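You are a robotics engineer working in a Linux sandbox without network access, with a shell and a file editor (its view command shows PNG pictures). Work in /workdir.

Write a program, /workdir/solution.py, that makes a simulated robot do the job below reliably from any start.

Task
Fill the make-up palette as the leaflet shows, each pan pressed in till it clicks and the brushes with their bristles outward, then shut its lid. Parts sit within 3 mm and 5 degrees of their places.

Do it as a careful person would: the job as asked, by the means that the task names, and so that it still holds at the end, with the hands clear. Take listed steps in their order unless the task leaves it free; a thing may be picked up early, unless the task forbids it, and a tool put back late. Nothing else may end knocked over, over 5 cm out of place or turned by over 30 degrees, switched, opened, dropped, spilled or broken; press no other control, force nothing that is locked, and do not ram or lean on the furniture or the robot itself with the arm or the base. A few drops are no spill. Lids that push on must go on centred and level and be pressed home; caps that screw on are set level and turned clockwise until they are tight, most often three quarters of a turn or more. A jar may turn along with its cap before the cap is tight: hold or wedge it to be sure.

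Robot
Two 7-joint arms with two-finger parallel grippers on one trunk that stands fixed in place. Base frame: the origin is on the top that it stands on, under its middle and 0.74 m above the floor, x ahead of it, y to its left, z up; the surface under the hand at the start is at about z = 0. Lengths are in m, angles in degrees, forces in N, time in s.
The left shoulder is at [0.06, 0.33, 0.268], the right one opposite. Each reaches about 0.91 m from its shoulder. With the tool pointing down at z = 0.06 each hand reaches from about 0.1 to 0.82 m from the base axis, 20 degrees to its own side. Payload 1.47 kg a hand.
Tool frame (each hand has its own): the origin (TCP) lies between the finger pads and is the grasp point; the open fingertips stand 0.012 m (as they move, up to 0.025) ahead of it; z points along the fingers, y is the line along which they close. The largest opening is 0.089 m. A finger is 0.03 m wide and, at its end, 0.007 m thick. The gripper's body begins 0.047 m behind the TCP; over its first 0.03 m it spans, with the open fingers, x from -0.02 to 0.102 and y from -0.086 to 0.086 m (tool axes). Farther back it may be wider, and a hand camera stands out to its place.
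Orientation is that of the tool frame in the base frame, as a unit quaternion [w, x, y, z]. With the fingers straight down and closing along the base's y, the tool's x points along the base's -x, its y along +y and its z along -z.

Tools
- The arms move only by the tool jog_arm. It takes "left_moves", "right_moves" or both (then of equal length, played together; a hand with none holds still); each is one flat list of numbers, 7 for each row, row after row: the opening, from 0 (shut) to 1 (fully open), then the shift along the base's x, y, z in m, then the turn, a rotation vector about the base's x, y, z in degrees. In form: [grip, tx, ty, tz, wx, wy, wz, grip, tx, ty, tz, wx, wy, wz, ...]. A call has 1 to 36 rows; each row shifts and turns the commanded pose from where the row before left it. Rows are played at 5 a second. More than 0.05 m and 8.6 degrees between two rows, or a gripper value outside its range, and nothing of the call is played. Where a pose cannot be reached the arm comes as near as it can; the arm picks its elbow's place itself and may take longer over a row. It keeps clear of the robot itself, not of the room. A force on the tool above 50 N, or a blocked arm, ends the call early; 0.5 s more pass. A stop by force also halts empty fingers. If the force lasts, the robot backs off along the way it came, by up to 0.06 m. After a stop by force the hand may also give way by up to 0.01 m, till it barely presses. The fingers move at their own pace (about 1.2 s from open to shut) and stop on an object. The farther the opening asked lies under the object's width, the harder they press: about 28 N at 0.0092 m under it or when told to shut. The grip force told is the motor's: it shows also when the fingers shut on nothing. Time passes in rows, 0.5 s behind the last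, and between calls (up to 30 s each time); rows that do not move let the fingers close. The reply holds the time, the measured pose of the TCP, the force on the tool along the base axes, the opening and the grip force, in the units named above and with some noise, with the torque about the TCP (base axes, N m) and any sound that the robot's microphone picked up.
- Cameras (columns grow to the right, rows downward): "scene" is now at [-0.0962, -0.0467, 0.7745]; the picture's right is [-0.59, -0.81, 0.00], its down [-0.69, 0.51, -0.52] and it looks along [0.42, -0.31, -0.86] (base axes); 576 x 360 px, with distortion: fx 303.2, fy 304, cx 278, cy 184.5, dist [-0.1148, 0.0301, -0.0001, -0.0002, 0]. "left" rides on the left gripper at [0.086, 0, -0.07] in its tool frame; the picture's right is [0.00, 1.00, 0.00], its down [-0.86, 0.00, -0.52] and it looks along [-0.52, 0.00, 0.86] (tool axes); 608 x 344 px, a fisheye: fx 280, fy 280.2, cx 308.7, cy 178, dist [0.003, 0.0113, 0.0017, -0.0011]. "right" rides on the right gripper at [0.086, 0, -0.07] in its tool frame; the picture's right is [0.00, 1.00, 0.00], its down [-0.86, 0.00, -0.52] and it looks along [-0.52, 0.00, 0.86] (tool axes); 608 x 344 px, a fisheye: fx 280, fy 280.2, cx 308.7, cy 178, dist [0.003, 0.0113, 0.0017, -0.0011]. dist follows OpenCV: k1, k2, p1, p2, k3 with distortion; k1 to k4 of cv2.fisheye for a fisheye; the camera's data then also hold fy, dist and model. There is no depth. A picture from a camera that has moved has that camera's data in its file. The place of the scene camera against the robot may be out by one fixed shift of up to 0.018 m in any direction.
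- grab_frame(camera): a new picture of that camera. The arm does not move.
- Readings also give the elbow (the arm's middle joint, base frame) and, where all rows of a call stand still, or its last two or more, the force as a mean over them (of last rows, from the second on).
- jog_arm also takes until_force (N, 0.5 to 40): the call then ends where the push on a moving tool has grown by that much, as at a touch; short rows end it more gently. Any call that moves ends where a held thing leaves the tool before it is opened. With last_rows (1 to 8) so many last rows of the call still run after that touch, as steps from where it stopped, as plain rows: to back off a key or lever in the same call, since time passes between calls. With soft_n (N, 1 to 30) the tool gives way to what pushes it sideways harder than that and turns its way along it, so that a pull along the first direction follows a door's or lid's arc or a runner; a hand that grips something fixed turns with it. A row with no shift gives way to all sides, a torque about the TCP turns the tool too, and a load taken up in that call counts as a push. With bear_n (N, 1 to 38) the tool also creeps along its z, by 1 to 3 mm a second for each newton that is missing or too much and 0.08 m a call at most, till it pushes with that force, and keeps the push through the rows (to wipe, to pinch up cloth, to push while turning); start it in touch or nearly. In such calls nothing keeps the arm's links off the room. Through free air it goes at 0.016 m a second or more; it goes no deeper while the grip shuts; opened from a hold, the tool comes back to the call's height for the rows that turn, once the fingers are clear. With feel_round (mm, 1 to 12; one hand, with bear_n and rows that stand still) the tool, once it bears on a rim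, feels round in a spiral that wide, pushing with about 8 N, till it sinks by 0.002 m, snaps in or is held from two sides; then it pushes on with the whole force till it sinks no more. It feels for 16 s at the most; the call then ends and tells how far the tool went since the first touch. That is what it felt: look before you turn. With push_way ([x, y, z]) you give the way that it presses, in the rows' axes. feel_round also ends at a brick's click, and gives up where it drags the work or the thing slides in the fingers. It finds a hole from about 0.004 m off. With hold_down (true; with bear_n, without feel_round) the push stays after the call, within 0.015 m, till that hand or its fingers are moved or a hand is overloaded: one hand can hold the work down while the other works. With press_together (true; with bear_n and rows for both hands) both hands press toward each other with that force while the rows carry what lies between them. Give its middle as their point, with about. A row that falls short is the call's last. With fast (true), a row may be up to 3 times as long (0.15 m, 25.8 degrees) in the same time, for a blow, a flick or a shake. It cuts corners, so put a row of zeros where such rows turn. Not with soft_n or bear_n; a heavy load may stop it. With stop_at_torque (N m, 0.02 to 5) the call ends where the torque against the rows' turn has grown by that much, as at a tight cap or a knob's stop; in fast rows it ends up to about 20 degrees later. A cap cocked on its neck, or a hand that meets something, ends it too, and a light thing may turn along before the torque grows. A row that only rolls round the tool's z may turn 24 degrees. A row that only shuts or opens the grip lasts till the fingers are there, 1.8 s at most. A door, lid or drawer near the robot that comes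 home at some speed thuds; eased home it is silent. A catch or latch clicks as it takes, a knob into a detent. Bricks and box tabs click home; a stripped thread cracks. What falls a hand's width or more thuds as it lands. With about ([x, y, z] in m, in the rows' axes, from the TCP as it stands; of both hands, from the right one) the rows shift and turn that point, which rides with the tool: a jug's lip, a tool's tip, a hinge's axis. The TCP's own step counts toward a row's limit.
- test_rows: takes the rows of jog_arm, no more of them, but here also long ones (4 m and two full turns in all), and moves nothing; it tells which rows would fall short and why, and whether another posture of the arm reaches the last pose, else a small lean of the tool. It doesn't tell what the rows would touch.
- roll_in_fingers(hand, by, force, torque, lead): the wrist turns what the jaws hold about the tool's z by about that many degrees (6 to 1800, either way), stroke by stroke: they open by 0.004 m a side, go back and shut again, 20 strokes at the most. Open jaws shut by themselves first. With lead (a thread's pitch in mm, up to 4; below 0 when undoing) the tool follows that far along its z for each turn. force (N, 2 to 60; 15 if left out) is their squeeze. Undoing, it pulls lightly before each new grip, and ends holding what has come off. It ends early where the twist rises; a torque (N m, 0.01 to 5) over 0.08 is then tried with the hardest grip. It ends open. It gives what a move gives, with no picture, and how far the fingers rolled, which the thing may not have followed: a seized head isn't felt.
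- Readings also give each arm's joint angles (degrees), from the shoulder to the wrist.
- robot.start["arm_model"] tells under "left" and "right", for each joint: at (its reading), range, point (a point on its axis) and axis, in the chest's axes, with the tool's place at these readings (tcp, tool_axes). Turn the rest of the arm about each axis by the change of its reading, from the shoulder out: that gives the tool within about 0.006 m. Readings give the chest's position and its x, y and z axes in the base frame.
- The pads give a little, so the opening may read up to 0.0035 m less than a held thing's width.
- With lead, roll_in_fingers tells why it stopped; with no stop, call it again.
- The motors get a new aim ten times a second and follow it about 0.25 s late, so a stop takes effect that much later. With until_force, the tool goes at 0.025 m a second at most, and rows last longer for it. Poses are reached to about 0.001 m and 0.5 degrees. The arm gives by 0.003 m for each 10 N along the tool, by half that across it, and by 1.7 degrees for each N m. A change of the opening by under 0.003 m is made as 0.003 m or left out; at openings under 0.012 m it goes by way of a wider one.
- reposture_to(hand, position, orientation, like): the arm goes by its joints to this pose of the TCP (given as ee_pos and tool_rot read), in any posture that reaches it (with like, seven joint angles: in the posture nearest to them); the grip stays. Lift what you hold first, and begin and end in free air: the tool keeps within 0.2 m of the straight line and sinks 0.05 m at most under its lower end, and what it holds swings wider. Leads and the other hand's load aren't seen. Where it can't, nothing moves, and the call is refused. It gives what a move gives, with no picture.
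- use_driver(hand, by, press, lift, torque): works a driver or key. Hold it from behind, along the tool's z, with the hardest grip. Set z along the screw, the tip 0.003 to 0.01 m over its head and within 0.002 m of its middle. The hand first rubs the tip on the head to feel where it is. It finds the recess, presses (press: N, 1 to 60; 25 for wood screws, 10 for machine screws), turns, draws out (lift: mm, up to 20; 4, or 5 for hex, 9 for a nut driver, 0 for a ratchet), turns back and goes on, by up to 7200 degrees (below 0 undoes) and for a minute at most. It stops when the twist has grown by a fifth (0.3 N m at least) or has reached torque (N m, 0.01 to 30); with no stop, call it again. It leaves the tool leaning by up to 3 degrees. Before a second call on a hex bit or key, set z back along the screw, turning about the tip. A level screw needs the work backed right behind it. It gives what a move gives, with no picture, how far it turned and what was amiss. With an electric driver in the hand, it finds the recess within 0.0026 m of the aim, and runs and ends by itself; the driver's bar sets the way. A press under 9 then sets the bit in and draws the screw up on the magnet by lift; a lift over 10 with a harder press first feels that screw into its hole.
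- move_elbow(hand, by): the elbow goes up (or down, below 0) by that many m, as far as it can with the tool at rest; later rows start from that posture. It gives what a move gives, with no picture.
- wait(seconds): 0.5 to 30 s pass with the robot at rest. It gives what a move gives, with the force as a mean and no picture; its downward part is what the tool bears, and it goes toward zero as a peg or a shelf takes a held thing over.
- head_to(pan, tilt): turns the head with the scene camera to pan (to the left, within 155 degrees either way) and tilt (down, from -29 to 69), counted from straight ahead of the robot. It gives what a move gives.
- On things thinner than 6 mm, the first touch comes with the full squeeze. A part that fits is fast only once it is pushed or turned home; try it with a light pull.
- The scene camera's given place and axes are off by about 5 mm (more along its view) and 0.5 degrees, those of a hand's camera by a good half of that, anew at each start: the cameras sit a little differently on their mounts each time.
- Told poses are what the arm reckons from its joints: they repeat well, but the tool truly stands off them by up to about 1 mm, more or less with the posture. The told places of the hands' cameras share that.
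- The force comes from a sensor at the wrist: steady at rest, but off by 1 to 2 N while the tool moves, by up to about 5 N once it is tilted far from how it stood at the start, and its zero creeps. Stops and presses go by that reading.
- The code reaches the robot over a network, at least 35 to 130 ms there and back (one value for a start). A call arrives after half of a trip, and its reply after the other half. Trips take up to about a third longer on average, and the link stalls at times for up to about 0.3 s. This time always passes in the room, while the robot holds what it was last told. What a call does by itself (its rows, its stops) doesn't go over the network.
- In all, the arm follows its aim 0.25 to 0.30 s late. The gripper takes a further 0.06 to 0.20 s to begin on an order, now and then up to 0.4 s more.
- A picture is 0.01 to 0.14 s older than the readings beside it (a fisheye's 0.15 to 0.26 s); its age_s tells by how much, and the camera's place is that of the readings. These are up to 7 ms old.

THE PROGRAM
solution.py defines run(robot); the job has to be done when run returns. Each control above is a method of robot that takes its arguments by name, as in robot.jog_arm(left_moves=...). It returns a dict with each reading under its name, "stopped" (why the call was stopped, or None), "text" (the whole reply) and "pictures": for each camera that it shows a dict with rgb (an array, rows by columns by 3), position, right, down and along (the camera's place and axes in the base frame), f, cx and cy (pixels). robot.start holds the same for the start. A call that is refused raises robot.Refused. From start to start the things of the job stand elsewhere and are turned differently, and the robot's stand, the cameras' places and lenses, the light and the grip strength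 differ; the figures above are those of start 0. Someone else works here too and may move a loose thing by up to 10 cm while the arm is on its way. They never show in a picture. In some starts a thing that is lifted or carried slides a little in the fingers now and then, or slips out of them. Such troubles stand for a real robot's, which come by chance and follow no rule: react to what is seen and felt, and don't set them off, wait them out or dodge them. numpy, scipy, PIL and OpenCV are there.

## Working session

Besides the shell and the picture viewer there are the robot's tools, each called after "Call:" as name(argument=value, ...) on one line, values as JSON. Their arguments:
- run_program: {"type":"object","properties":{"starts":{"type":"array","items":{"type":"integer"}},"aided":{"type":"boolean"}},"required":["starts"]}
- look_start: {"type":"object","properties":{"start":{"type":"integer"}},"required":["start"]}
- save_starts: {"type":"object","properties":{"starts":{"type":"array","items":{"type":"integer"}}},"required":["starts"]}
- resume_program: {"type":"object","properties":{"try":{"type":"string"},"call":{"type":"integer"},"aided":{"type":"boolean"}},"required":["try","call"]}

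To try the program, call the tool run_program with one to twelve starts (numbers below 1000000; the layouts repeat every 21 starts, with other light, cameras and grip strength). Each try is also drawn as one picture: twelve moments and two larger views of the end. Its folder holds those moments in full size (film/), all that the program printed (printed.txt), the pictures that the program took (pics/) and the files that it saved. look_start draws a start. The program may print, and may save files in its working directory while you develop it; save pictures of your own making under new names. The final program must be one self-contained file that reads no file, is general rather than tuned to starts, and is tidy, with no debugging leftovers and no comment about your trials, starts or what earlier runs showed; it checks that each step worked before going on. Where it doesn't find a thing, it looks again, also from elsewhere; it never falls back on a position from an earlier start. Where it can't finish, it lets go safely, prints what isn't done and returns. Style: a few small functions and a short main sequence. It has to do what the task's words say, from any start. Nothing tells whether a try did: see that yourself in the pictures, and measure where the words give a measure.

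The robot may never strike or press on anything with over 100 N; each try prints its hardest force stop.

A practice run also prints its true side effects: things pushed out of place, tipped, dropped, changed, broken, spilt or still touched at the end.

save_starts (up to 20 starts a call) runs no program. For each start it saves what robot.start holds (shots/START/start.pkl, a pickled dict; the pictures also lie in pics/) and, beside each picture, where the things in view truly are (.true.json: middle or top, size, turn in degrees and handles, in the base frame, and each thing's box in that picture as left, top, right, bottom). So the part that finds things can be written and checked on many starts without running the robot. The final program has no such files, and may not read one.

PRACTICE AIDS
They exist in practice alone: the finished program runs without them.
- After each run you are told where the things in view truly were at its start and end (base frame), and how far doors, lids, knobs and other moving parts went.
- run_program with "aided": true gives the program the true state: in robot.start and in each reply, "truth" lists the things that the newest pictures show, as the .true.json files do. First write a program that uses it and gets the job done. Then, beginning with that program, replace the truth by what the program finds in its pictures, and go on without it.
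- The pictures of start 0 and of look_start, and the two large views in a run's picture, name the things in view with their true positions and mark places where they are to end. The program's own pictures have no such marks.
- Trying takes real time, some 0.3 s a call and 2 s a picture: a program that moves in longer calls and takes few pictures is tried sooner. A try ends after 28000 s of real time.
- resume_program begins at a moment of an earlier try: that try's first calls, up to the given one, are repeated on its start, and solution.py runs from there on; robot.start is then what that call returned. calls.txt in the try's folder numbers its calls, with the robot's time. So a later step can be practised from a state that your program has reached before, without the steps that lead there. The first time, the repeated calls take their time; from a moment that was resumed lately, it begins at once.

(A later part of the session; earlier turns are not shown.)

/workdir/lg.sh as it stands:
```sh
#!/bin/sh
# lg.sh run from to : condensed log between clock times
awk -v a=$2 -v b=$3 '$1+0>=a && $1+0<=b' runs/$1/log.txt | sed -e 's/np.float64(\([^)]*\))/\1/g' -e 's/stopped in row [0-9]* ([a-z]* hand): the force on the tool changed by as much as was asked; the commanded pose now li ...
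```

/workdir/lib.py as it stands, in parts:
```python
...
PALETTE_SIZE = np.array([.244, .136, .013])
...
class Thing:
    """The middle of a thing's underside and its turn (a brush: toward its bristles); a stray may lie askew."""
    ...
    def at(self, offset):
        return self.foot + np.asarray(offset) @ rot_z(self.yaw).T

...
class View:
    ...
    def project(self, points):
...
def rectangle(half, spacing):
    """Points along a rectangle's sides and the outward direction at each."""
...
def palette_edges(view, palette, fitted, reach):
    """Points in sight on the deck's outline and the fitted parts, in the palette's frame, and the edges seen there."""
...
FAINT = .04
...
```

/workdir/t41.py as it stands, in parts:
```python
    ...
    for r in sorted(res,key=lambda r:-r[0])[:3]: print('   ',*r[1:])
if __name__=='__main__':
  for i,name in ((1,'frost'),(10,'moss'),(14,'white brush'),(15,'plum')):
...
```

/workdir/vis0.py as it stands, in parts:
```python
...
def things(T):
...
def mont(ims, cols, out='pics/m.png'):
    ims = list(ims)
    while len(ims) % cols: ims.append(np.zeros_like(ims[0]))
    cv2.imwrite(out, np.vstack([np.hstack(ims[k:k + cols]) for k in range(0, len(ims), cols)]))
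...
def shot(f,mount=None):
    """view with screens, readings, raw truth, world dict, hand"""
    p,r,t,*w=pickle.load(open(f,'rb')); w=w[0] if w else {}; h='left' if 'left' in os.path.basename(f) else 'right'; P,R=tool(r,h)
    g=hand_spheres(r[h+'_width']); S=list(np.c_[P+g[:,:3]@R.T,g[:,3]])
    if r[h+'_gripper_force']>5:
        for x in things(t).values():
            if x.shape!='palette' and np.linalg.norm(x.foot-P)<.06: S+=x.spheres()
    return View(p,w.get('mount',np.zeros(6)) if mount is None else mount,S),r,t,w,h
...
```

Call:
run_program(starts=[0,1,2,3,7,17], aided=true)

```text
start 0: the program ran to its end; ended at 737 s after 425 calls; force stops 0; side effects: none; picture: runs/030_start0/film.png
truly, at the start (base frame, m): make-up palette middle [0.279, -0.269, 0.007], turned -84.0 degrees; pink eye brush middle [0.391, -0.011, 0.005], turned -121.0 degrees; white eye brush middle [0.328, -0.606, 0.005], turned 36.0 degrees; champagne eye shadow pan middle [0.342, -0.495, 0.006], turned 13.0 degrees; gilt eye shadow pan middle [0.041, -0.136, 0.006], turned -178.0 degrees; copper eye shadow pan middle [0.161, -0.374, 0.006], turned -166.0 degrees; cocoa eye shadow pan middle [0.168, 0.064, 0.006], turned 139.0 degrees; plum eye shadow pan middle [0.283, 0.048, 0.006], turned 149.0 degrees; frost eye shadow pan middle [0.05, -0.451, 0.006], turned -108.0 degrees; slate eye shadow pan middle [0.389, -0.102, 0.006], turned 6.0 degrees; moss eye shadow pan middle [0.41, -0.532, 0.006], turned -177.0 degrees; lagoon eye shadow pan middle [0.22, -0.524, 0.006], turned 28.0 degrees; navy eye shadow pan middle [0.11, -0.191, 0.006], turned 138.0 degrees; petal blush pan middle [0.141, -0.597, 0.006], turned -133.0 degrees; poppy blush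 pan middle [0.144, -0.003, 0.006], turned -153.0 degrees; header card middle [0.401, 0.175, 0.104], turned -90.0 degrees
truly, at the end (base frame, m): make-up palette middle [0.299, -0.277, 0.007], turned -85.0 degrees; pink eye brush middle [0.294, -0.219, 0.013], turned 95.0 degrees; white eye brush middle [0.344, -0.433, 0.005], turned -33.0 degrees; champagne eye shadow pan middle [0.33, -0.175, 0.014], turned 95.0 degrees; gilt eye shadow pan middle [0.333, -0.211, 0.014], turned 95.0 degrees; copper eye shadow pan middle [0.337, -0.246, 0.014], turned -175.0 degrees; cocoa eye shadow pan middle [0.34, -0.281, 0.014], turned 95.0 degrees; plum eye shadow pan middle [0.343, -0.317, 0.014], turned -175.0 degrees; frost eye shadow pan middle [0.25, -0.183, 0.014], turned 5.0 degrees; slate eye shadow pan middle [0.254, -0.218, 0.014], turned 5.0 degrees; moss eye shadow pan middle [0.257, -0.253, 0.014], turned -85.0 degrees; lagoon eye shadow pan middle [0.26, -0.289, 0.014], turned 95.0 degrees; navy eye shadow pan middle [0.264, -0.324, 0.014], turned 95.0 degrees; petal blush pan middle [0.348, -0.363, 0.014], turned -6.0 degrees; poppy blush pan middle [0.268, -0.371, 0.014], turned -65.0 degrees; cocoa tester lipstick middle [0.377, 0.656, 0.043], turned -90.0 degrees
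truly, parts that move: make-up palette lid turns from 0 (shut) to 140 (open) degrees: 140 at the start, 140 to 140 on the way, 140 at the end
10 mishaps; Not done: ['white brush'] 2.443460952792061
real 1112 cpu 61 MB 323 clock 736.6 pics 75

start 1: the program ran to its end; ended at 1039 s after 457 calls; force stops 0; side effects: none; picture: runs/030_start1/film.png
truly, at the start (base frame, m): make-up palette middle [0.278, -0.069, 0.007], turned -108.0 degrees; pink eye brush middle [0.233, 0.129, 0.005], turned 169.0 degrees; white eye brush middle [0.273, -0.375, 0.005], turned 6.0 degrees; champagne eye shadow pan middle [0.173, -0.247, 0.006], turned -168.0 degrees; gilt eye shadow pan middle [0.221, 0.218, 0.006], turned -13.0 degrees; copper eye shadow pan middle [0.442, -0.268, 0.006], turned -40.0 degrees; cocoa eye shadow pan middle [0.049, 0.195, 0.006], turned -109.0 degrees; plum eye shadow pan middle [0.3, 0.231, 0.006], turned -43.0 degrees; frost eye shadow pan middle [0.042, -0.244, 0.006], turned 26.0 degrees; slate eye shadow pan middle [0.402, 0.13, 0.006], turned 61.0 degrees; moss eye shadow pan middle [0.388, -0.241, 0.006], turned -4.0 degrees; lagoon eye shadow pan middle [0.319, -0.449, 0.006], turned 176.0 degrees; navy eye shadow pan middle [0.114, 0.171, 0.006], turned 15.0 degrees; petal blush pan middle [0.278, -0.258, 0.006], turned 158.0 degrees; poppy blush pan middle [0.089, -0.035, 0.006], turned -8.0 degrees; header card middle [0.401, 0.375, 0.104], turned -90.0 degrees
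truly, at the end (base frame, m): make-up palette middle [0.285, -0.083, 0.007], turned -108.0 degrees; pink eye brush middle [0.233, 0.129, 0.005], turned 169.0 degrees; white eye brush middle [0.273, -0.375, 0.005], turned 6.0 degrees; champagne eye shadow pan middle [0.353, -0.002, 0.015], turned 72.0 degrees; gilt eye shadow pan middle [0.342, -0.036, 0.014], turned -108.0 degrees; copper eye shadow pan middle [0.332, -0.069, 0.014], turned 72.0 degrees; cocoa eye shadow pan middle [0.321, -0.103, 0.014], turned 72.0 degrees; plum eye shadow pan middle [0.31, -0.137, 0.014], turned -108.0 degrees; frost eye shadow pan middle [0.042, -0.244, 0.006], turned 26.0 degrees; slate eye shadow pan middle [0.402, 0.131, 0.006], turned 61.0 degrees; moss eye shadow pan middle [0.388, -0.241, 0.006], turned -4.0 degrees; lagoon eye shadow pan middle [0.319, -0.449, 0.006], turned 176.0 degrees; navy eye shadow pan middle [0.114, 0.171, 0.006], turned 15.0 degrees; petal blush pan middle [0.295, -0.182, 0.014], turned 170.0 degrees; poppy blush pan middle [0.089, -0.035, 0.006], turned -8.0 degrees; make-up palette lid middle [0.409, -0.123, 0.052], turned to 140.0 degrees (shut 0.0, open 140.0)
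truly, parts that move: make-up palette lid turns from 0 (shut) to 140 (open) degrees: 140 at the start, 140 to 140 on the way, 140 at the end
 1900 or sum('nowhere' in p or 'no way to take' in p for p in P) > 1: raise RuntimeError('dev abort')
                                                                                                                                              ^^^^^^^^^^^^^^^^^^^^^^^^^^^^^^^
RuntimeError: dev abort

14 mishaps; the right arm fell short
real 1676 cpu 366 MB 541 clock 1038.5 pics 74

start 2: the program ran to its end; ended at 882 s after 473 calls; force stops 0; side effects: none; picture: runs/030_start2/film.png
truly, at the start (base frame, m): make-up palette middle [0.251, -0.084, 0.007], turned -88.0 degrees; pink eye brush middle [0.352, 0.128, 0.005], turned 170.0 degrees; white eye brush middle [0.283, -0.338, 0.005], turned 107.0 degrees; champagne eye shadow pan middle [0.451, -0.416, 0.006], turned -34.0 degrees; gilt eye shadow pan middle [0.014, 0.127, 0.006], turned 166.0 degrees; copper eye shadow pan middle [0.082, -0.202, 0.006], turned 39.0 degrees; cocoa eye shadow pan middle [0.126, 0.251, 0.006], turned -32.0 degrees; plum eye shadow pan middle [0.138, 0.096, 0.006], turned 62.0 degrees; frost eye shadow pan middle [0.402, -0.23, 0.006], turned -9.0 degrees; slate eye shadow pan middle [0.061, -0.111, 0.006], turned 0.0 degrees; moss eye shadow pan middle [0.293, -0.433, 0.006], turned 9.0 degrees; lagoon eye shadow pan middle [0.382, -0.398, 0.006], turned 95.0 degrees; navy eye shadow pan middle [0.508, 0.093, 0.006], turned 155.0 degrees; petal blush pan middle [0.186, -0.379, 0.006], turned 114.0 degrees; poppy blush pan middle [0.308, 0.222, 0.006], turned 25.0 degrees; make-up palette lid middle [0.381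, -0.08, 0.052], turned to 140.0 degrees (shut 0.0, open 140.0)
truly, at the end (base frame, m): make-up palette middle [0.274, -0.094, 0.007], turned -88.0 degrees; pink eye brush middle [0.271, -0.036, 0.013], turned 92.0 degrees; white eye brush middle [0.276, -0.15, 0.013], turned -88.0 degrees; champagne eye shadow pan middle [0.311, 0.006, 0.014], turned 92.0 degrees; gilt eye shadow pan middle [0.312, -0.03, 0.014], turned 92.0 degrees; copper eye shadow pan middle [0.313, -0.066, 0.015], turned 92.0 degrees; cocoa eye shadow pan middle [0.314, -0.101, 0.014], turned 2.0 degrees; plum eye shadow pan middle [0.315, -0.137, 0.014], turned 2.0 degrees; frost eye shadow pan middle [0.231, 0.003, 0.014], turned 2.0 degrees; slate eye shadow pan middle [0.232, -0.033, 0.014], turned 92.0 degrees; moss eye shadow pan middle [0.233, -0.068, 0.014], turned 2.0 degrees; lagoon eye shadow pan middle [0.234, -0.104, 0.014], turned 92.0 degrees; navy eye shadow pan middle [0.235, -0.139, 0.014], turned 2.0 degrees; petal blush pan middle [0.317, -0.184, 0.014], turned 41.0 degrees; poppy blush pan middle [0.237, -0.186, 0.014], turned -6.0 degrees; grey tier bar middle [0.255, 0.65, 0.009], turned -90.0 degrees
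truly, parts that move: make-up palette lid turns from 0 (shut) to 140 (open) degrees: 140 at the start, -0 to 140 on the way, -0 at the end
1 mishaps; Not done: [] 0
real 1304 cpu 80 MB 683 clock 882.0 pics 70

start 3: the program ran to its end; ended at 974 s after 573 calls; force stops 0; side effects: none; picture: runs/030_start3/film.png
truly, at the start (base frame, m): make-up palette middle [0.254, -0.156, 0.007], turned -93.0 degrees; pink eye brush middle [0.001, 0.172, 0.005], turned 28.0 degrees; white eye brush middle [0.147, -0.199, 0.005], turned 78.0 degrees; champagne eye shadow pan middle [0.36, -0.331, 0.006], turned 103.0 degrees; gilt eye shadow pan middle [0.213, 0.117, 0.006], turned -1.0 degrees; copper eye shadow pan middle [0.403, -0.423, 0.006], turned 62.0 degrees; cocoa eye shadow pan middle [0.373, 0.048, 0.006], turned 155.0 degrees; plum eye shadow pan middle [0.268, 0.116, 0.006], turned 147.0 degrees; frost eye shadow pan middle [0.271, -0.394, 0.006], turned 98.0 degrees; slate eye shadow pan middle [0.157, 0.054, 0.006], turned 137.0 degrees; moss eye shadow pan middle [0.156, -0.395, 0.006], turned 164.0 degrees; lagoon eye shadow pan middle [0.198, -0.338, 0.006], turned -175.0 degrees; navy eye shadow pan middle [0.271, 0.006, 0.006], turned 37.0 degrees; petal blush pan middle [0.316, -0.504, 0.006], turned 165.0 degrees; poppy blush pan middle [0.1, -0.023, 0.006], turned -175.0 degrees; make-up palette lid middle [0.384, -0.164, 0.052], turned to 140.0 degrees (shut 0.0, open 140.0)
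truly, at the end (base frame, m): make-up palette middle [0.289, -0.143, 0.007], turned -92.0 degrees; pink eye brush middle [0.29, -0.086, 0.013], turned 89.0 degrees; white eye brush middle [0.288, -0.198, 0.013], turned -92.0 degrees; champagne eye shadow pan middle [0.332, -0.046, 0.014], turned 88.0 degrees; gilt eye shadow pan middle [0.331, -0.081, 0.014], turned -2.0 degrees; copper eye shadow pan middle [0.33, -0.117, 0.014], turned 178.0 degrees; cocoa eye shadow pan middle [0.329, -0.152, 0.014], turned 88.0 degrees; plum eye shadow pan middle [0.327, -0.188, 0.014], turned 88.0 degrees; frost eye shadow pan middle [0.252, -0.043, 0.014], turned -92.0 degrees; slate eye shadow pan middle [0.251, -0.079, 0.014], turned 88.0 degrees; moss eye shadow pan middle [0.25, -0.114, 0.014], turned -92.0 degrees; lagoon eye shadow pan middle [0.249, -0.15, 0.014], turned 88.0 degrees; navy eye shadow pan middle [0.248, -0.185, 0.014], turned -92.0 degrees; petal blush pan middle [0.326, -0.235, 0.014], turned 29.0 degrees; poppy blush pan middle [0.246, -0.232, 0.014], turned 119.0 degrees; grey tier bar middle [0.255, 0.6, 0.009], turned -90.0 degrees
truly, parts that move: make-up palette lid turns from 0 (shut) to 140 (open) degrees: 140 at the start, -0 to 140 on the way, -0 at the end
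7 mishaps; Not done: [] 0
real 1478 cpu 52 MB 581 clock 973.7 pics 89

start 7: the program ran to its end; ended at 844 s after 489 calls; force stops 0; side effects: none; picture: runs/030_start7/film.png
truly, at the start (base frame, m): make-up palette middle [0.271, -0.073, 0.007], turned -87.0 degrees; pink eye brush middle [0.384, 0.188, 0.005], turned -63.0 degrees; white eye brush middle [0.209, -0.323, 0.005], turned 112.0 degrees; champagne eye shadow pan middle [0.107, -0.109, 0.006], turned -20.0 degrees; gilt eye shadow pan middle [0.13, 0.031, 0.006], turned 131.0 degrees; copper eye shadow pan middle [0.488, -0.367, 0.006], turned 15.0 degrees; cocoa eye shadow pan middle [0.022, 0.086, 0.006], turned -27.0 degrees; plum eye shadow pan middle [0.378, 0.099, 0.006], turned 56.0 degrees; frost eye shadow pan middle [0.301, -0.267, 0.006], turned -161.0 degrees; slate eye shadow pan middle [0.157, 0.129, 0.006], turned 92.0 degrees; moss eye shadow pan middle [0.255, -0.407, 0.006], turned 145.0 degrees; lagoon eye shadow pan middle [0.366, -0.297, 0.006], turned -146.0 degrees; navy eye shadow pan middle [0.304, 0.155, 0.006], turned -28.0 degrees; petal blush pan middle [0.138, -0.175, 0.006], turned -172.0 degrees; poppy blush pan middle [0.054, 0.163, 0.006], turned -106.0 degrees; header card middle [0.401, 0.375, 0.104], turned -90.0 degrees
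truly, at the end (base frame, m): make-up palette middle [0.295, -0.072, 0.007], turned -86.0 degrees; pink eye brush middle [0.292, -0.015, 0.013], turned 94.0 degrees; white eye brush middle [0.299, -0.129, 0.013], turned -87.0 degrees; champagne eye shadow pan middle [0.329, 0.028, 0.014], turned 3.0 degrees; gilt eye shadow pan middle [0.331, -0.007, 0.014], turned 94.0 degrees; copper eye shadow pan middle [0.333, -0.042, 0.014], turned -86.0 degrees; cocoa eye shadow pan middle [0.335, -0.078, 0.014], turned 4.0 degrees; plum eye shadow pan middle [0.338, -0.113, 0.014], turned 3.0 degrees; frost eye shadow pan middle [0.249, 0.023, 0.014], turned -86.0 degrees; slate eye shadow pan middle [0.251, -0.012, 0.014], turned 94.0 degrees; moss eye shadow pan middle [0.253, -0.048, 0.014], turned -176.0 degrees; lagoon eye shadow pan middle [0.256, -0.083, 0.014], turned -86.0 degrees; navy eye shadow pan middle [0.258, -0.118, 0.014], turned -86.0 degrees; petal blush pan middle [0.341, -0.16, 0.014], turned -153.0 degrees; poppy blush pan middle [0.261, -0.165, 0.014], turned 17.0 degrees; grey tier bar middle [0.255, 0.65, 0.009], turned -90.0 degrees
truly, parts that move: make-up palette lid turns from 0 (shut) to 140 (open) degrees: 140 at the start, -0 to 140 on the way, -0 at the end
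4 mishaps; Not done: [] 0
real 1267 cpu 48 MB 974 clock 843.5 pics 74

start 17: the program ran to its end; ended at 854 s after 438 calls; force stops 0; side effects: palette moss is still touched; picture: runs/030_start17/film.png
truly, at the start (base frame, m): make-up palette middle [0.221, -0.395, 0.007], turned -92.0 degrees; pink eye brush middle [0.314, -0.092, 0.005], turned 73.0 degrees; white eye brush middle [0.226, -0.613, 0.005], turned -39.0 degrees; champagne eye shadow pan middle [0.046, -0.517, 0.006], turned -46.0 degrees; gilt eye shadow pan middle [0.212, -0.104, 0.006], turned -6.0 degrees; copper eye shadow pan middle [0.329, -0.655, 0.006], turned -62.0 degrees; cocoa eye shadow pan middle [0.302, -0.217, 0.006], turned -71.0 degrees; plum eye shadow pan middle [0.383, -0.258, 0.006], turned -90.0 degrees; frost eye shadow pan middle [0.358, -0.505, 0.006], turned 4.0 degrees; slate eye shadow pan middle [0.405, -0.12, 0.006], turned -15.0 degrees; moss eye shadow pan middle [0.113, -0.664, 0.006], turned -15.0 degrees; lagoon eye shadow pan middle [0.194, -0.695, 0.006], turned 107.0 degrees; navy eye shadow pan middle [0.408, -0.186, 0.006], turned 79.0 degrees; petal blush pan middle [0.402, -0.652, 0.006], turned 174.0 degrees; poppy blush pan middle [0.133, -0.192, 0.006], turned 165.0 degrees; header card middle [0.401, 0.075, 0.104], turned -90.0 degrees
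truly, at the end (base frame, m): make-up palette middle [0.25, -0.404, 0.007], turned -100.0 degrees; pink eye brush middle [0.314, -0.092, 0.005], turned 73.0 degrees; white eye brush middle [0.226, -0.613, 0.005], turned -39.0 degrees; champagne eye shadow pan middle [0.306, -0.314, 0.014], turned 81.0 degrees; gilt eye shadow pan middle [0.3, -0.349, 0.014], turned 80.0 degrees; copper eye shadow pan middle [0.294, -0.384, 0.014], turned 170.0 degrees; cocoa eye shadow pan middle [0.288, -0.419, 0.014], turned -100.0 degrees; plum eye shadow pan middle [0.283, -0.454, 0.014], turned 80.0 degrees; frost eye shadow pan middle [0.227, -0.301, 0.014], turned -99.0 degrees; slate eye shadow pan middle [0.222, -0.336, 0.015], turned -100.0 degrees; moss eye shadow pan middle [0.211, -0.368, 0.086], turned 177.0 degrees; lagoon eye shadow pan middle [0.194, -0.695, 0.006], turned 107.0 degrees; navy eye shadow pan middle [0.408, -0.186, 0.006], turned 79.0 degrees; petal blush pan middle [0.275, -0.5, 0.014], turned -133.0 degrees; poppy blush pan middle [0.133, -0.192, 0.006], turned 165.0 degrees; make-up palette lid middle [0.379, -0.426, 0.052], turned to 140.0 degrees (shut 0.0, open 140.0)
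truly, parts that move: make-up palette lid turns from 0 (shut) to 140 (open) degrees: 140 at the start, 86.6 to 140 on the way, 140 at the end
 1900 or sum('nowhere' in p or 'no way to take' in p for p in P) > 1: raise RuntimeError('dev abort')
                                                                                                                                              ^^^^^^^^^^^^^^^^^^^^^^^^^^^^^^^
RuntimeError: dev abort

14 mishaps; the palette is not where it was
real 1286 cpu 154 MB 323 clock 854.0 pics 73
```

```bash
cd /workdir && for s in 0 1 2 3 7 17; do echo == $s; python3 sm.py 030_start$s | sed -e 's/note //g' | cut -c1-260; done
```

```text
== 0
 !left noway !left noway !left noway
133 champagne R0 0 0.5 t4.0 rub 1.0 2.5 p-0.7/1
169 gilt R45 0 2.3 P(0.4 -2.6 0.4 0.72) t1.3 p-1.3/1
202 copper None aside copper right -30 2.8 [ 0.28 -0.06 0. ]
251 copper R0 180 0.9 t5.6 rub 3.2 5.3 p-0.6/1
283 cocoa R0 180 1.2 t3.4 rub 1.1 3.2 p-0.3/1
316 plum None aside plum right -30 2.3 [ 0.28 -0.06 0. ]
341 plum R0 180 0.9 t4.8 rub 1.3 3.0 p-0.6/1
374 petal R0 180 1.1 t4.8 rub 4.4 8.5 p-0.5/1
408 frost R45 180 3.7 t4.7 rub 1.1 4.6 p-1.5/1
445 slate R15 180 1.6 t3.4 rub 1.1 3.8 p-0.8/1
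478 moss R15 180 1.8 t4.1 rub 1.0 3.1 p-0.8/1
512 lagoon R15 180 2.1 t3.5 rub 1.1 3.2 p-1.0/1
545 navy R30 180 2.5 t1.0 p-0.9/1
575 poppy R15 120 2.1 t3.8 rub 1.3 2.9 p-0.8/1
619 pink brush R0 180 1.1 t0.3 p-0.3/0
652 white brush R0 180 1.5 !white brush slipped out found white brush False [ 0.34 -0.43 0. ] err [-
674 white brush R0 180 1.0 !white brush is not where it was found white brush False [ 0.34 -0.43 0. ] err [-
685 white brush R0 180 1.0 !white brush is not where it was found white brush False [ 0.34 -0.43 0. ] err [-
693 white brush R0 180 1.0 !white brush is not where it was found white brush False [ 0.34 -0.43 0. ] err [-
702 white brush R0 180 1.0 !white brush is not where it was found white brush False [ 0.34 -0.43 0. ] err [-
711 white brush R0 180 1.0 !white brush is not where it was found white brush False [ 0.31 -0.41 0. ] err [-
720 white brush R-15 180 2.6 !white brush is not where it was found white brush False [ 0.31 -0.41 0. ] err [- !Not done: [white brush] 2.443460952792061
== 1

128 champagne L-15 180 1.7 P(-2.8 -4.8 0.2 0.59) t5.0 rub 4.3 6.8 p1.0/0 p0.6/0
183 gilt R0 0 1.0 !gilt slipped out P(-5.8 0.5 -0.5 0.17) stray err [ 66.8 152.8 -5.9] -17.6 found gilt True [0.39 0.12 0.00] err [ 66.8 152.
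244 gilt None aside gilt right 0 1.4 [ 0.4 -0.36 0. ] !fingers did not get hold of gilt stray err [-1.5 -0.2 -0.6] 0.7 found gilt True [ 0.33 -0.02 0.01] err [-1.5 -0.
280 gilt None aside gilt left 15 1.0 [ 0.4 -0.36 0. ] !gilt is not where it was stray  found gilt True [ 0.39 -0.36 0. ] no truth
363 gilt None aside gilt right 0 3.2 [0.18 0.08 0. ] !gilt is not where it was stray err [-1.1 -0.1 0. ] -0.1 found gilt True [0.17 0.07 0. ] err [-1.1 -0.1 0
424 gilt None aside gilt left 0 0.4 [0.36 0.08 0. ] !gilt slipped out found gilt False [0.43 0.09 0. ] err [-2.3 -0.7 
444 gilt L-15 180 3.0 P(-1.7 -2.8 -0.7 0.71) t3.7 rub 1.5 1.6 p-0.8/1
477 copper R-15 0 2.2 P(-0.9 1. 0.3 0.41) P(-0.7 1.6 0.3 0.21) !palette is not where it was
536 copper R-15 0 1.8 P(-1. 0.6 0.2 0.38) P(-0.8 1.3 0.2 0.21) t5.0 rub 2.5 6.2 p-1.3/1
576 cocoa R15 180 1.6 X !right noway
584 cocoa R-15 0 2.0 t3.2 rub 1.6 3.6 p-1.3/1
620 plum R0 0 1.6 t1.2 p-1.2/1
653 petal L0 180 0.6 t1.5 p-0.6/1
699 frost None aside frost right 45 7.2 [0.2 0.06 0. ] !right arm fell short
749 frost None aside frost right 45 7.4 [ 0.28 -0.28 0. ] X !right noway
791 frost None aside frost right 45 7.8 [0.2 0.06 0. ] !right arm fell short
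836 frost None aside frost right 45 9.2 [0.32 0.18 0. ] !right arm fell short
874 frost None aside frost right 45 7.5 [ 0.14 -0.12 0. ] !right arm fell short
917 frost None aside frost right 45 9.3 [ 0.14 -0.12 0. ] !way of right arm is not clear [ 0.003 0.007 0.111 
949 frost None aside frost right 45 9.5 [ 0.28 -0.28 0. ] !right arm fell short
994 frost None aside frost right 45 10.0 [ 0.14 -0.12 0. ] !right arm fell short
== 2

128 champagne R0 180 3.2 !champagne slipped out found champagne False [ 0.44 -0.24 0. ] err [ 0.
156 champagne R30 90 4.0 t-0.1 p-1.3/0 p-1.1/0
201 gilt R0 0 1.0 t3.8 rub 1.3 2.1 p-0.6/1
235 copper L45 180 3.2 s(2.6 1.1) P(1.7 -5.5 -0.1 0.56) P(1.3 -4.1 -0.2 0.47) t5.1 rub 3.8 6.4 p0.8/0 p0.3/0
290 cocoa None aside cocoa left 55 3.6 [0.22 0.16 0. ] s(1.4 -2.1) s(3. -1.6)
345 cocoa R0 0 1.0 t3.3 rub 1.1 2.7 p-0.6/1
390 plum R0 0 0.8 t3.3 rub 0.8 2.9 p-0.6/1
422 petal L-15 210 2.5 t5.0 rub 1.2 2.0 p-0.6/1
474 frost R15 0 3.5 t3.6 rub 1.1 2.7 p-0.8/1
516 slate L15 180 1.6 t5.5 rub 3.0 2.9 p-0.7/1
561 moss L45 180 2.8 t3.5 rub 1.2 2.2 p-1.2/1
596 lagoon R-15 0 2.0 t2.6 rub 1.4 -0.2 p-0.9/1
641 navy L0 180 0.9 t5.4 rub 3.4 2.9 p-0.3/1
686 poppy L0 180 1.2 t1.8 p-0.3/1
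718 pink brush R0 180 0.5 t3.6 rub 0.9 -0.9 p-0.3/0
761 white brush L0 0 1.2 t0.8 p-0.1/0 lid right -1 0.48 0.0 2.44 1.57 lid held True 0.00 None [-0.2 -0.1 -2.9] shut click [0.0 -0.1 0.9] [ 0.23 -0.09 0.02] !Not done: [] 0
== 3
 X !left noway X !left noway
134 champagne R0 0 0.5 s(2.3 0.6) t3.7 rub 1.2 2.6 p0.0/1
170 gilt R0 0 0.3 t3.8 rub 0.8 2.6 p0.2/1
202 copper R0 0 1.5 P(1.7 -0. 2.3 0.18) P(2.8 1.3 0.3 0.82) P(2.6 1.1 0.3 0.62) t4.0 rub 1.4 3.5 p0.2/1
239 cocoa R0 0 0.4 !cocoa slipped out found cocoa False [0.37 0.02 0. ] err [2.2 1.1 0
257 cocoa R0 0 0.2 t4.5 rub 0.7 -0.1 p0.0/1
288 plum R0 0 0.9 s(2.1 1.5) t4.6 rub 4.5 10.0 p0.1/1
322 petal None aside petal left 55 4.6 [0.26 0.11 0. ] s(0.1 2.6) s(3.6 0.3)
366 petal R0 0 1.3 P(-8.3 0.4 0.5 0.19) !palette is not where it was
420 petal R0 0 1.0 t4.0 rub 1.3 2.7 p-0.1/1
459 frost R15 270 1.3 s(2.1 0.4) t4.4 rub 1.2 3.4 p-0.6/1
498 slate R0 180 0.6 t3.5 rub 0.9 2.6 p0.0/1
528 moss R45 180 4.2 s(3.1 -0.6) t1.2 p-1.7/1
563 lagoon L-15 180 1.9 s(2.2 0.3) t4.5 rub 1.4 3.0 p-1.0/1
608 navy R15 180 1.4 P(1.5 1.9 0.8 0.42) P(1.5 1.9 0.8 0.43) !palette is not where it was
658 navy R15 180 1.1 t6.8 rub 4.3 6.8 p-0.5/1
690 poppy R45 30 2.8 s(3.1 1.2) P(2.7 -0.6 0.6 0.78) t3.9 rub 0.8 3.9 p-1.2/1
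734 pink brush R0 0 1.2 s(1. 2.2) !pink brush slipped out found pink brush False [0.00 0.17 0. ] err [0.2 
763 pink brush R0 0 1.2 t0.3 p0.3/0
812 white brush L-15 180 1.5 s(1.3 2.6) P(0.8 -0.2 0.1 0.40) P(0.9 -0.3 0.1 0.41) !palette is not where it was
870 white brush L-15 180 1.0 t0.3 p-0.6/0 lid right -1 0.95 0.0 2.44 1.57 lid held True 0.00 None [0.6 0.2 -2.4] shut click [-0.4 -0.8 1.2] [ 0.25 -0.14 0.02] !Not done: [] 0
== 7
 !left noway
160 champagne L0 0 0.7 t4.8 rub 1.3 2.2 p-0.3/1
207 gilt L0 0 1.6 !fingers did not get hold of gilt found gilt False [0.17 0.07 0. ] err [-0.2 0.3 0
235 gilt R0 0 0.5 t4.0 rub 1.4 5.0 p-0.6/1
270 copper R-15 180 2.0 t1.4 p-0.9/1
305 cocoa R-15 0 1.7 t3.2 rub 1.3 4.0 p-0.8/1
343 plum R0 0 0.7 t3.4 rub 1.1 3.3 p-0.7/1
377 petal L15 210 1.4 P(-6.3 -2.4 0.4 0.32) t1.3 p-0.6/1
419 frost R0 0 1.6 t3.8 rub 1.1 3.6 p-0.5/1
461 slate R0 0 0.4 t3.4 rub 1.3 2.9 p-0.4/1
493 moss R-15 0 2.5 t1.5 p-0.8/1
528 lagoon R0 0 0.6 t1.3 p-0.6/1
558 navy R0 0 1.1 t6.1 rub 3.8 7.2 p-0.5/1
591 poppy R0 0 1.6 X !right noway
597 poppy R15 180 1.5 s(2.1 0.1) t3.9 rub 1.2 6.8 p-0.8/1
638 pink brush R0 180 1.0 t-0.3 p-0.1/0
669 white brush L0 180 3.5 P(1.2 -0.6 0.1 0.40) P(1.2 -0.6 0.0 0.40) !palette is not where it was
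739 white brush L0 180 3.4 P(1.3 -0.6 0.1 0.41) P(1.3 -0.6 0.1 0.41) t0.3 p-0.1/0 lid left -1 0.95 0.0 2.44 1.57 lid held True 0.00 None [1.1 -0.3 3.3] shut click [-0.1 -0.7 1.7] [ 0.25 -0.07 0.02] !Not done: [] 0
== 17
 !left noway !left noway
114 champagne R15 90 1.9 t3.8 rub 0.9 5.8 p-0.9/1
151 gilt L0 180 1.2 !left noway
157 gilt R-15 0 2.6 P(-0. 2.7 0.4 0.73) t4.6 rub 3.3 8.5 p-0.8/1
200 copper R-15 180 2.3 P(-2.5 1.8 2.8 0.26) P(-0.5 -8. -0.2 0.86) P(-0.6 -8.3 -0.3 0.38) t1.8 p-0.9/1
232 cocoa R0 180 1.7 t3.4 rub 1.0 2.6 p-0.5/1
263 plum R15 0 1.9 t4.2 rub 1.0 2.6 p-1.0/1
299 petal R0 0 1.3 t1.5 p-0.6/1
329 frost None needs {frost: 88} True lid right 1 0.48 0.0 2.44 1.53 lid held True 0.00 None [0.6 0.5 -0.9] aside frost right 15 2.0 [ 0.24 -0.2 0. ]
399 frost L-15 270 1.7 lid right 1 0.48 0.0 1.53 2.44 lid held True 0.00 None [-0.5 0.4 0.2]
433 frost L-15 270 1.6 !left noway
438 frost R30 90 2.7 t1.3 p-1.2/1
484 slate None
484 slate None aside slate left 0 1.4 [ 0.22 -0.12 0. ] !left noway
503 slate R45 180 4.7 t14.0 !slate does not meet its well
558 slate R45 180 4.7 t14.7 !slate does not meet its well s(-2.1 1.1)
603 slate R45 180 4.6 t2.8 rub 1.4 4.4 p3.6/0 !slate does not go home
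635 slate None aside slate right 30 2.3 [ 0.24 -0.2 0. ] !fingers did not get hold of slate P(-11.4 -9.4 6.6 0.15) P(-6.1 -4.8 8.8 0.17) P(-10.1 -9.6 6.6 0.14) P(-7.9 -3.3 7.1 0.13) P(-11.6 -8.9 6.9 0.14) P(-9.6 -3.1 7.3 0.15) stray err [-0.2 0.9 -0.8] 0.3 fou
682 slate None aside slate right -15 2.2 [ 0.24 -0.2 0. ] !fingers did not get hold of slate P(-11.8 -10.2 7.4 0.16) P(-12.3 -3.9 7.5 0.24) !left noway P(-12.8 -7.9 5.8 0.13) P(-10.5 -1.9 6.0 0.19) stray err [-0. 0.5 -1.3] 1.2 found slate True [ 0.21 -0.31 0.0
725 slate None aside slate right 30 1.8 [ 0.24 -0.2 0. ] !fingers did not get hold of slate P(-10.8 -10.1 7.2 0.12) P(-11.1 -2.8 6.6 0.18) P(-13. -8.2 5.9 0.14) P(-13.7 -4.2 8.4 0.17) stray err [ 5.4 35.7 -1.1] 0.8 found slate True [ 0.22 -0.28 0.00] err [ 5.4
758 slate None aside slate right 30 2.6 [ 0.18 -0.06 0. ] !fingers did not get hold of slate P(-11.2 -9.9 8.2 0.18) P(-12.3 -3.1 7.2 0.28) P(-12.4 -9.7 7.1 0.12) P(-13.5 -3.8 8.4 0.17) stray err [ 6.3 35.5 -1.4] 0.1 found slate True [ 0.22 -0.28 0.00] err [ 6.
801 slate None aside slate right 30 5.0 [ 0.14 -0.56 0. ] !fingers did not get hold of slate
831 moss R-15 270 2.8 P(-17.4 5.4 6.5 0.11) P(-18. 0.7 6.6 0.13) !palette is not where it was
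```

```bash
cd /workdir && ./lg.sh 030_start2 160 200 210 | grep -v hop | tail -22; cat > ovp.py <<'E'
# overlay: true palette outline (green), fit (red), edges
from vis0 import *
import sys
def draw(f,fit=True):
    v,r,t,w,h=shot(f); v.screens=list(w['screens']); T=things(t); im=cv2.resize(v.picture['rgb'][...,::-1].copy(),None,fx=1.5,fy=1.5)
    im=np.uint8(255*(im/255.)**.7)
    pal=Thing('palette','palette',*w['palette']); 
    def poly(P,c): 
        pts,_=rectangle(PALETTE_SIZE/2,.003); pts[:,2]=.013
        for q in v.project(P.at(pts)): cv2.circle(im,tuple(int(x) for x in q*1.5+.25),1,c,-1)
    if 'palette' in T: poly(T['palette'],(0,255,0))
    pts,out,pix,n,c=palette_edges(v,pal,w['fitted'],.003)
    for q,k in zip(pix,c): cv2.circle(im,tuple(int(x) for x in q*1.5+.25),1,(0,0,255) if k>FAINT else (255,0,0),-1)
    cv2.putText(im,f.split('/',1)[1][:-4],(5,15),0,.5,(0,255,255),1)
    return im
if __name__=='__main__': mont([draw(f) for f in sys.argv[1:]],2)
E
for a in "1 128 160" "2 235 270" "17 200 225"; do set -- $a; ./lg.sh 030_start$1 $2 $3 120 | grep -E "look|palette"; done
```

```text
 170.0 look 23 sight right
 170.0 sight champagne [ 0.4465 -0.2465 0. ] err [ 1.5 -1.5 0. ] 0.5
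 174.1 jog right 5 None {uf: 6} p [0.4462, -0.2475, 0.0351] off [-0.6 0.1 -0. ] F [-0.3, 0.1, -0.2] w 0.0381 
 175.5 jog right 0 0 {} p [0.4462, -0.2476, 0.0351] off F [-0.3, 0.1, -0.1] w 0.0301 
 176.9 jog right 4 None {} p [0.4562, -0.2762, 0.1029] off [-0.2 -0.2 0.8] F [-0.2, -0.2, -0.1] w 0.0301 
 181.4 jog right 19 None {} p [0.3197, 0.016, 0.1087] off [ 0.1 -0.2 -1.4] F [-0.4, 0.2, -0.4] w 0.0301 
 182.6 look 24 check_palette right
 182.6 palette [ 2.527e-01 -8.430e-02 -1.000e-04] 271.9 err [ 1.7 -0.3 -0.1] -0.1 share 0.92
 184.2 jog right 4 None {} p [0.2905, 0.0155, 0.0584] off [0. 0.5 0.3] F [-0.3, 0.2, -0.5] w 0.0301 
 185.3 look 25 check_palette right
 185.3 palette [ 2.527e-01 -8.410e-02 1.000e-04] 271.89 err [ 1.7 -0.1 0.1] -0.1 share 0.87
 188.2 jog right 2 None {'step': 0.002, uf: 4} p [0.2907, 0.0151, 0.043] off [ 0.2 -0.1 6.8] F [-0.4, -0.2, 0.1] w 0.0301 {'stopped': "FSTOP", 'stopped in row 11 (right hand)': "the force on the tool changed by
 188.2 touch champagne -0.1
 189.4 jog right 0 0.0381 {} p [0.2907, 0.0151, 0.0429] off F [-0.5, 0.1, -0.7] w 0.0381 
 190.3 jog right 1 None {} p [0.2897, 0.0143, 0.0612] off [-0.9 -0.9 0.1] F [0.1, 0.3, -0.5] w 0.0381 
 191.9 jog right 0 0 {} p [0.29, 0.0147, 0.0611] off F [0.1, 0.0, -0.5] w 0.0 
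 195.4 jog right 2 None {'step': 0.002, uf: 24} p [0.2883, 0.0161, 0.048] off [ 0.4 1. 19.9] F [-0.5, 0.4, 1.4] w 0.0 {'stopped': "FSTOP", 'stopped in row 15 (right hand)': "the force on the tool changed by as 
 195.4 press champagne -1.3 0
 199.7 jog right 2 None {'step': 0.002, uf: 34} p [0.2884, 0.015, 0.0482] off [ 0.5 -0.1 27.2] F [0.4, -0.2, 1.4] w 0.0 {'stopped': "FSTOP", 'stopped in row 18 (right hand)': "the force on the tool changed by a
 199.7 press champagne -1.1 0
 128.2 look 20 aim right
 128.2 palette [ 0.2771 -0.0691 0. ] 72.38 err [-0.9 -0.1 0. ] -179.6 share 0.84
 128.2 survey wall -0.484 palette err [-0.9 -0.5 0. ] 0.2 parts 14 {'champagne': 'err [-0.4 0.6 0. ] 0.9', 'petal': 'err
 149.5 look 21 sight left
 258.1 look 29 sight left
 270.0 look 30 check_palette left
 270.0 palette [ 0.2557 -0.0845 0.0003] 271.86 err [ 1.7 -5.5 0.3] -0.1 share 0.56
 206.1 look 23 sight right
 218.6 look 24 check_palette right
 218.6 palette [ 0.2255 -0.3922 0.0005] 269.81 err [-2.5 1.8 0.5] 2.8 share 0.26
 218.6 palette [ 0.2275 -0.402 0. ] 266.78 err [-0.5 -8. 0. ] -0.2 share 0.86
 221.3 look 25 check_palette right
 221.3 palette [ 2.274e-01 -4.023e-01 2.000e-04] 266.73 err [-0.6 -8.3 0.2] -0.3 share 0.38
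 221.3 palette [ 2.278e-01 -3.944e-01 2.000e-04] 266.74 err [-0.2 -0.4 0.2] -0.3 share 0.83
```

```bash
cd /workdir && python3 ovp.py runs/030_start1/p022_* runs/030_start2/p030_* runs/030_start17/p024_* $(ls runs/030_start7/*check* | tail -2 | head -1)
```

```text
(no output)
```

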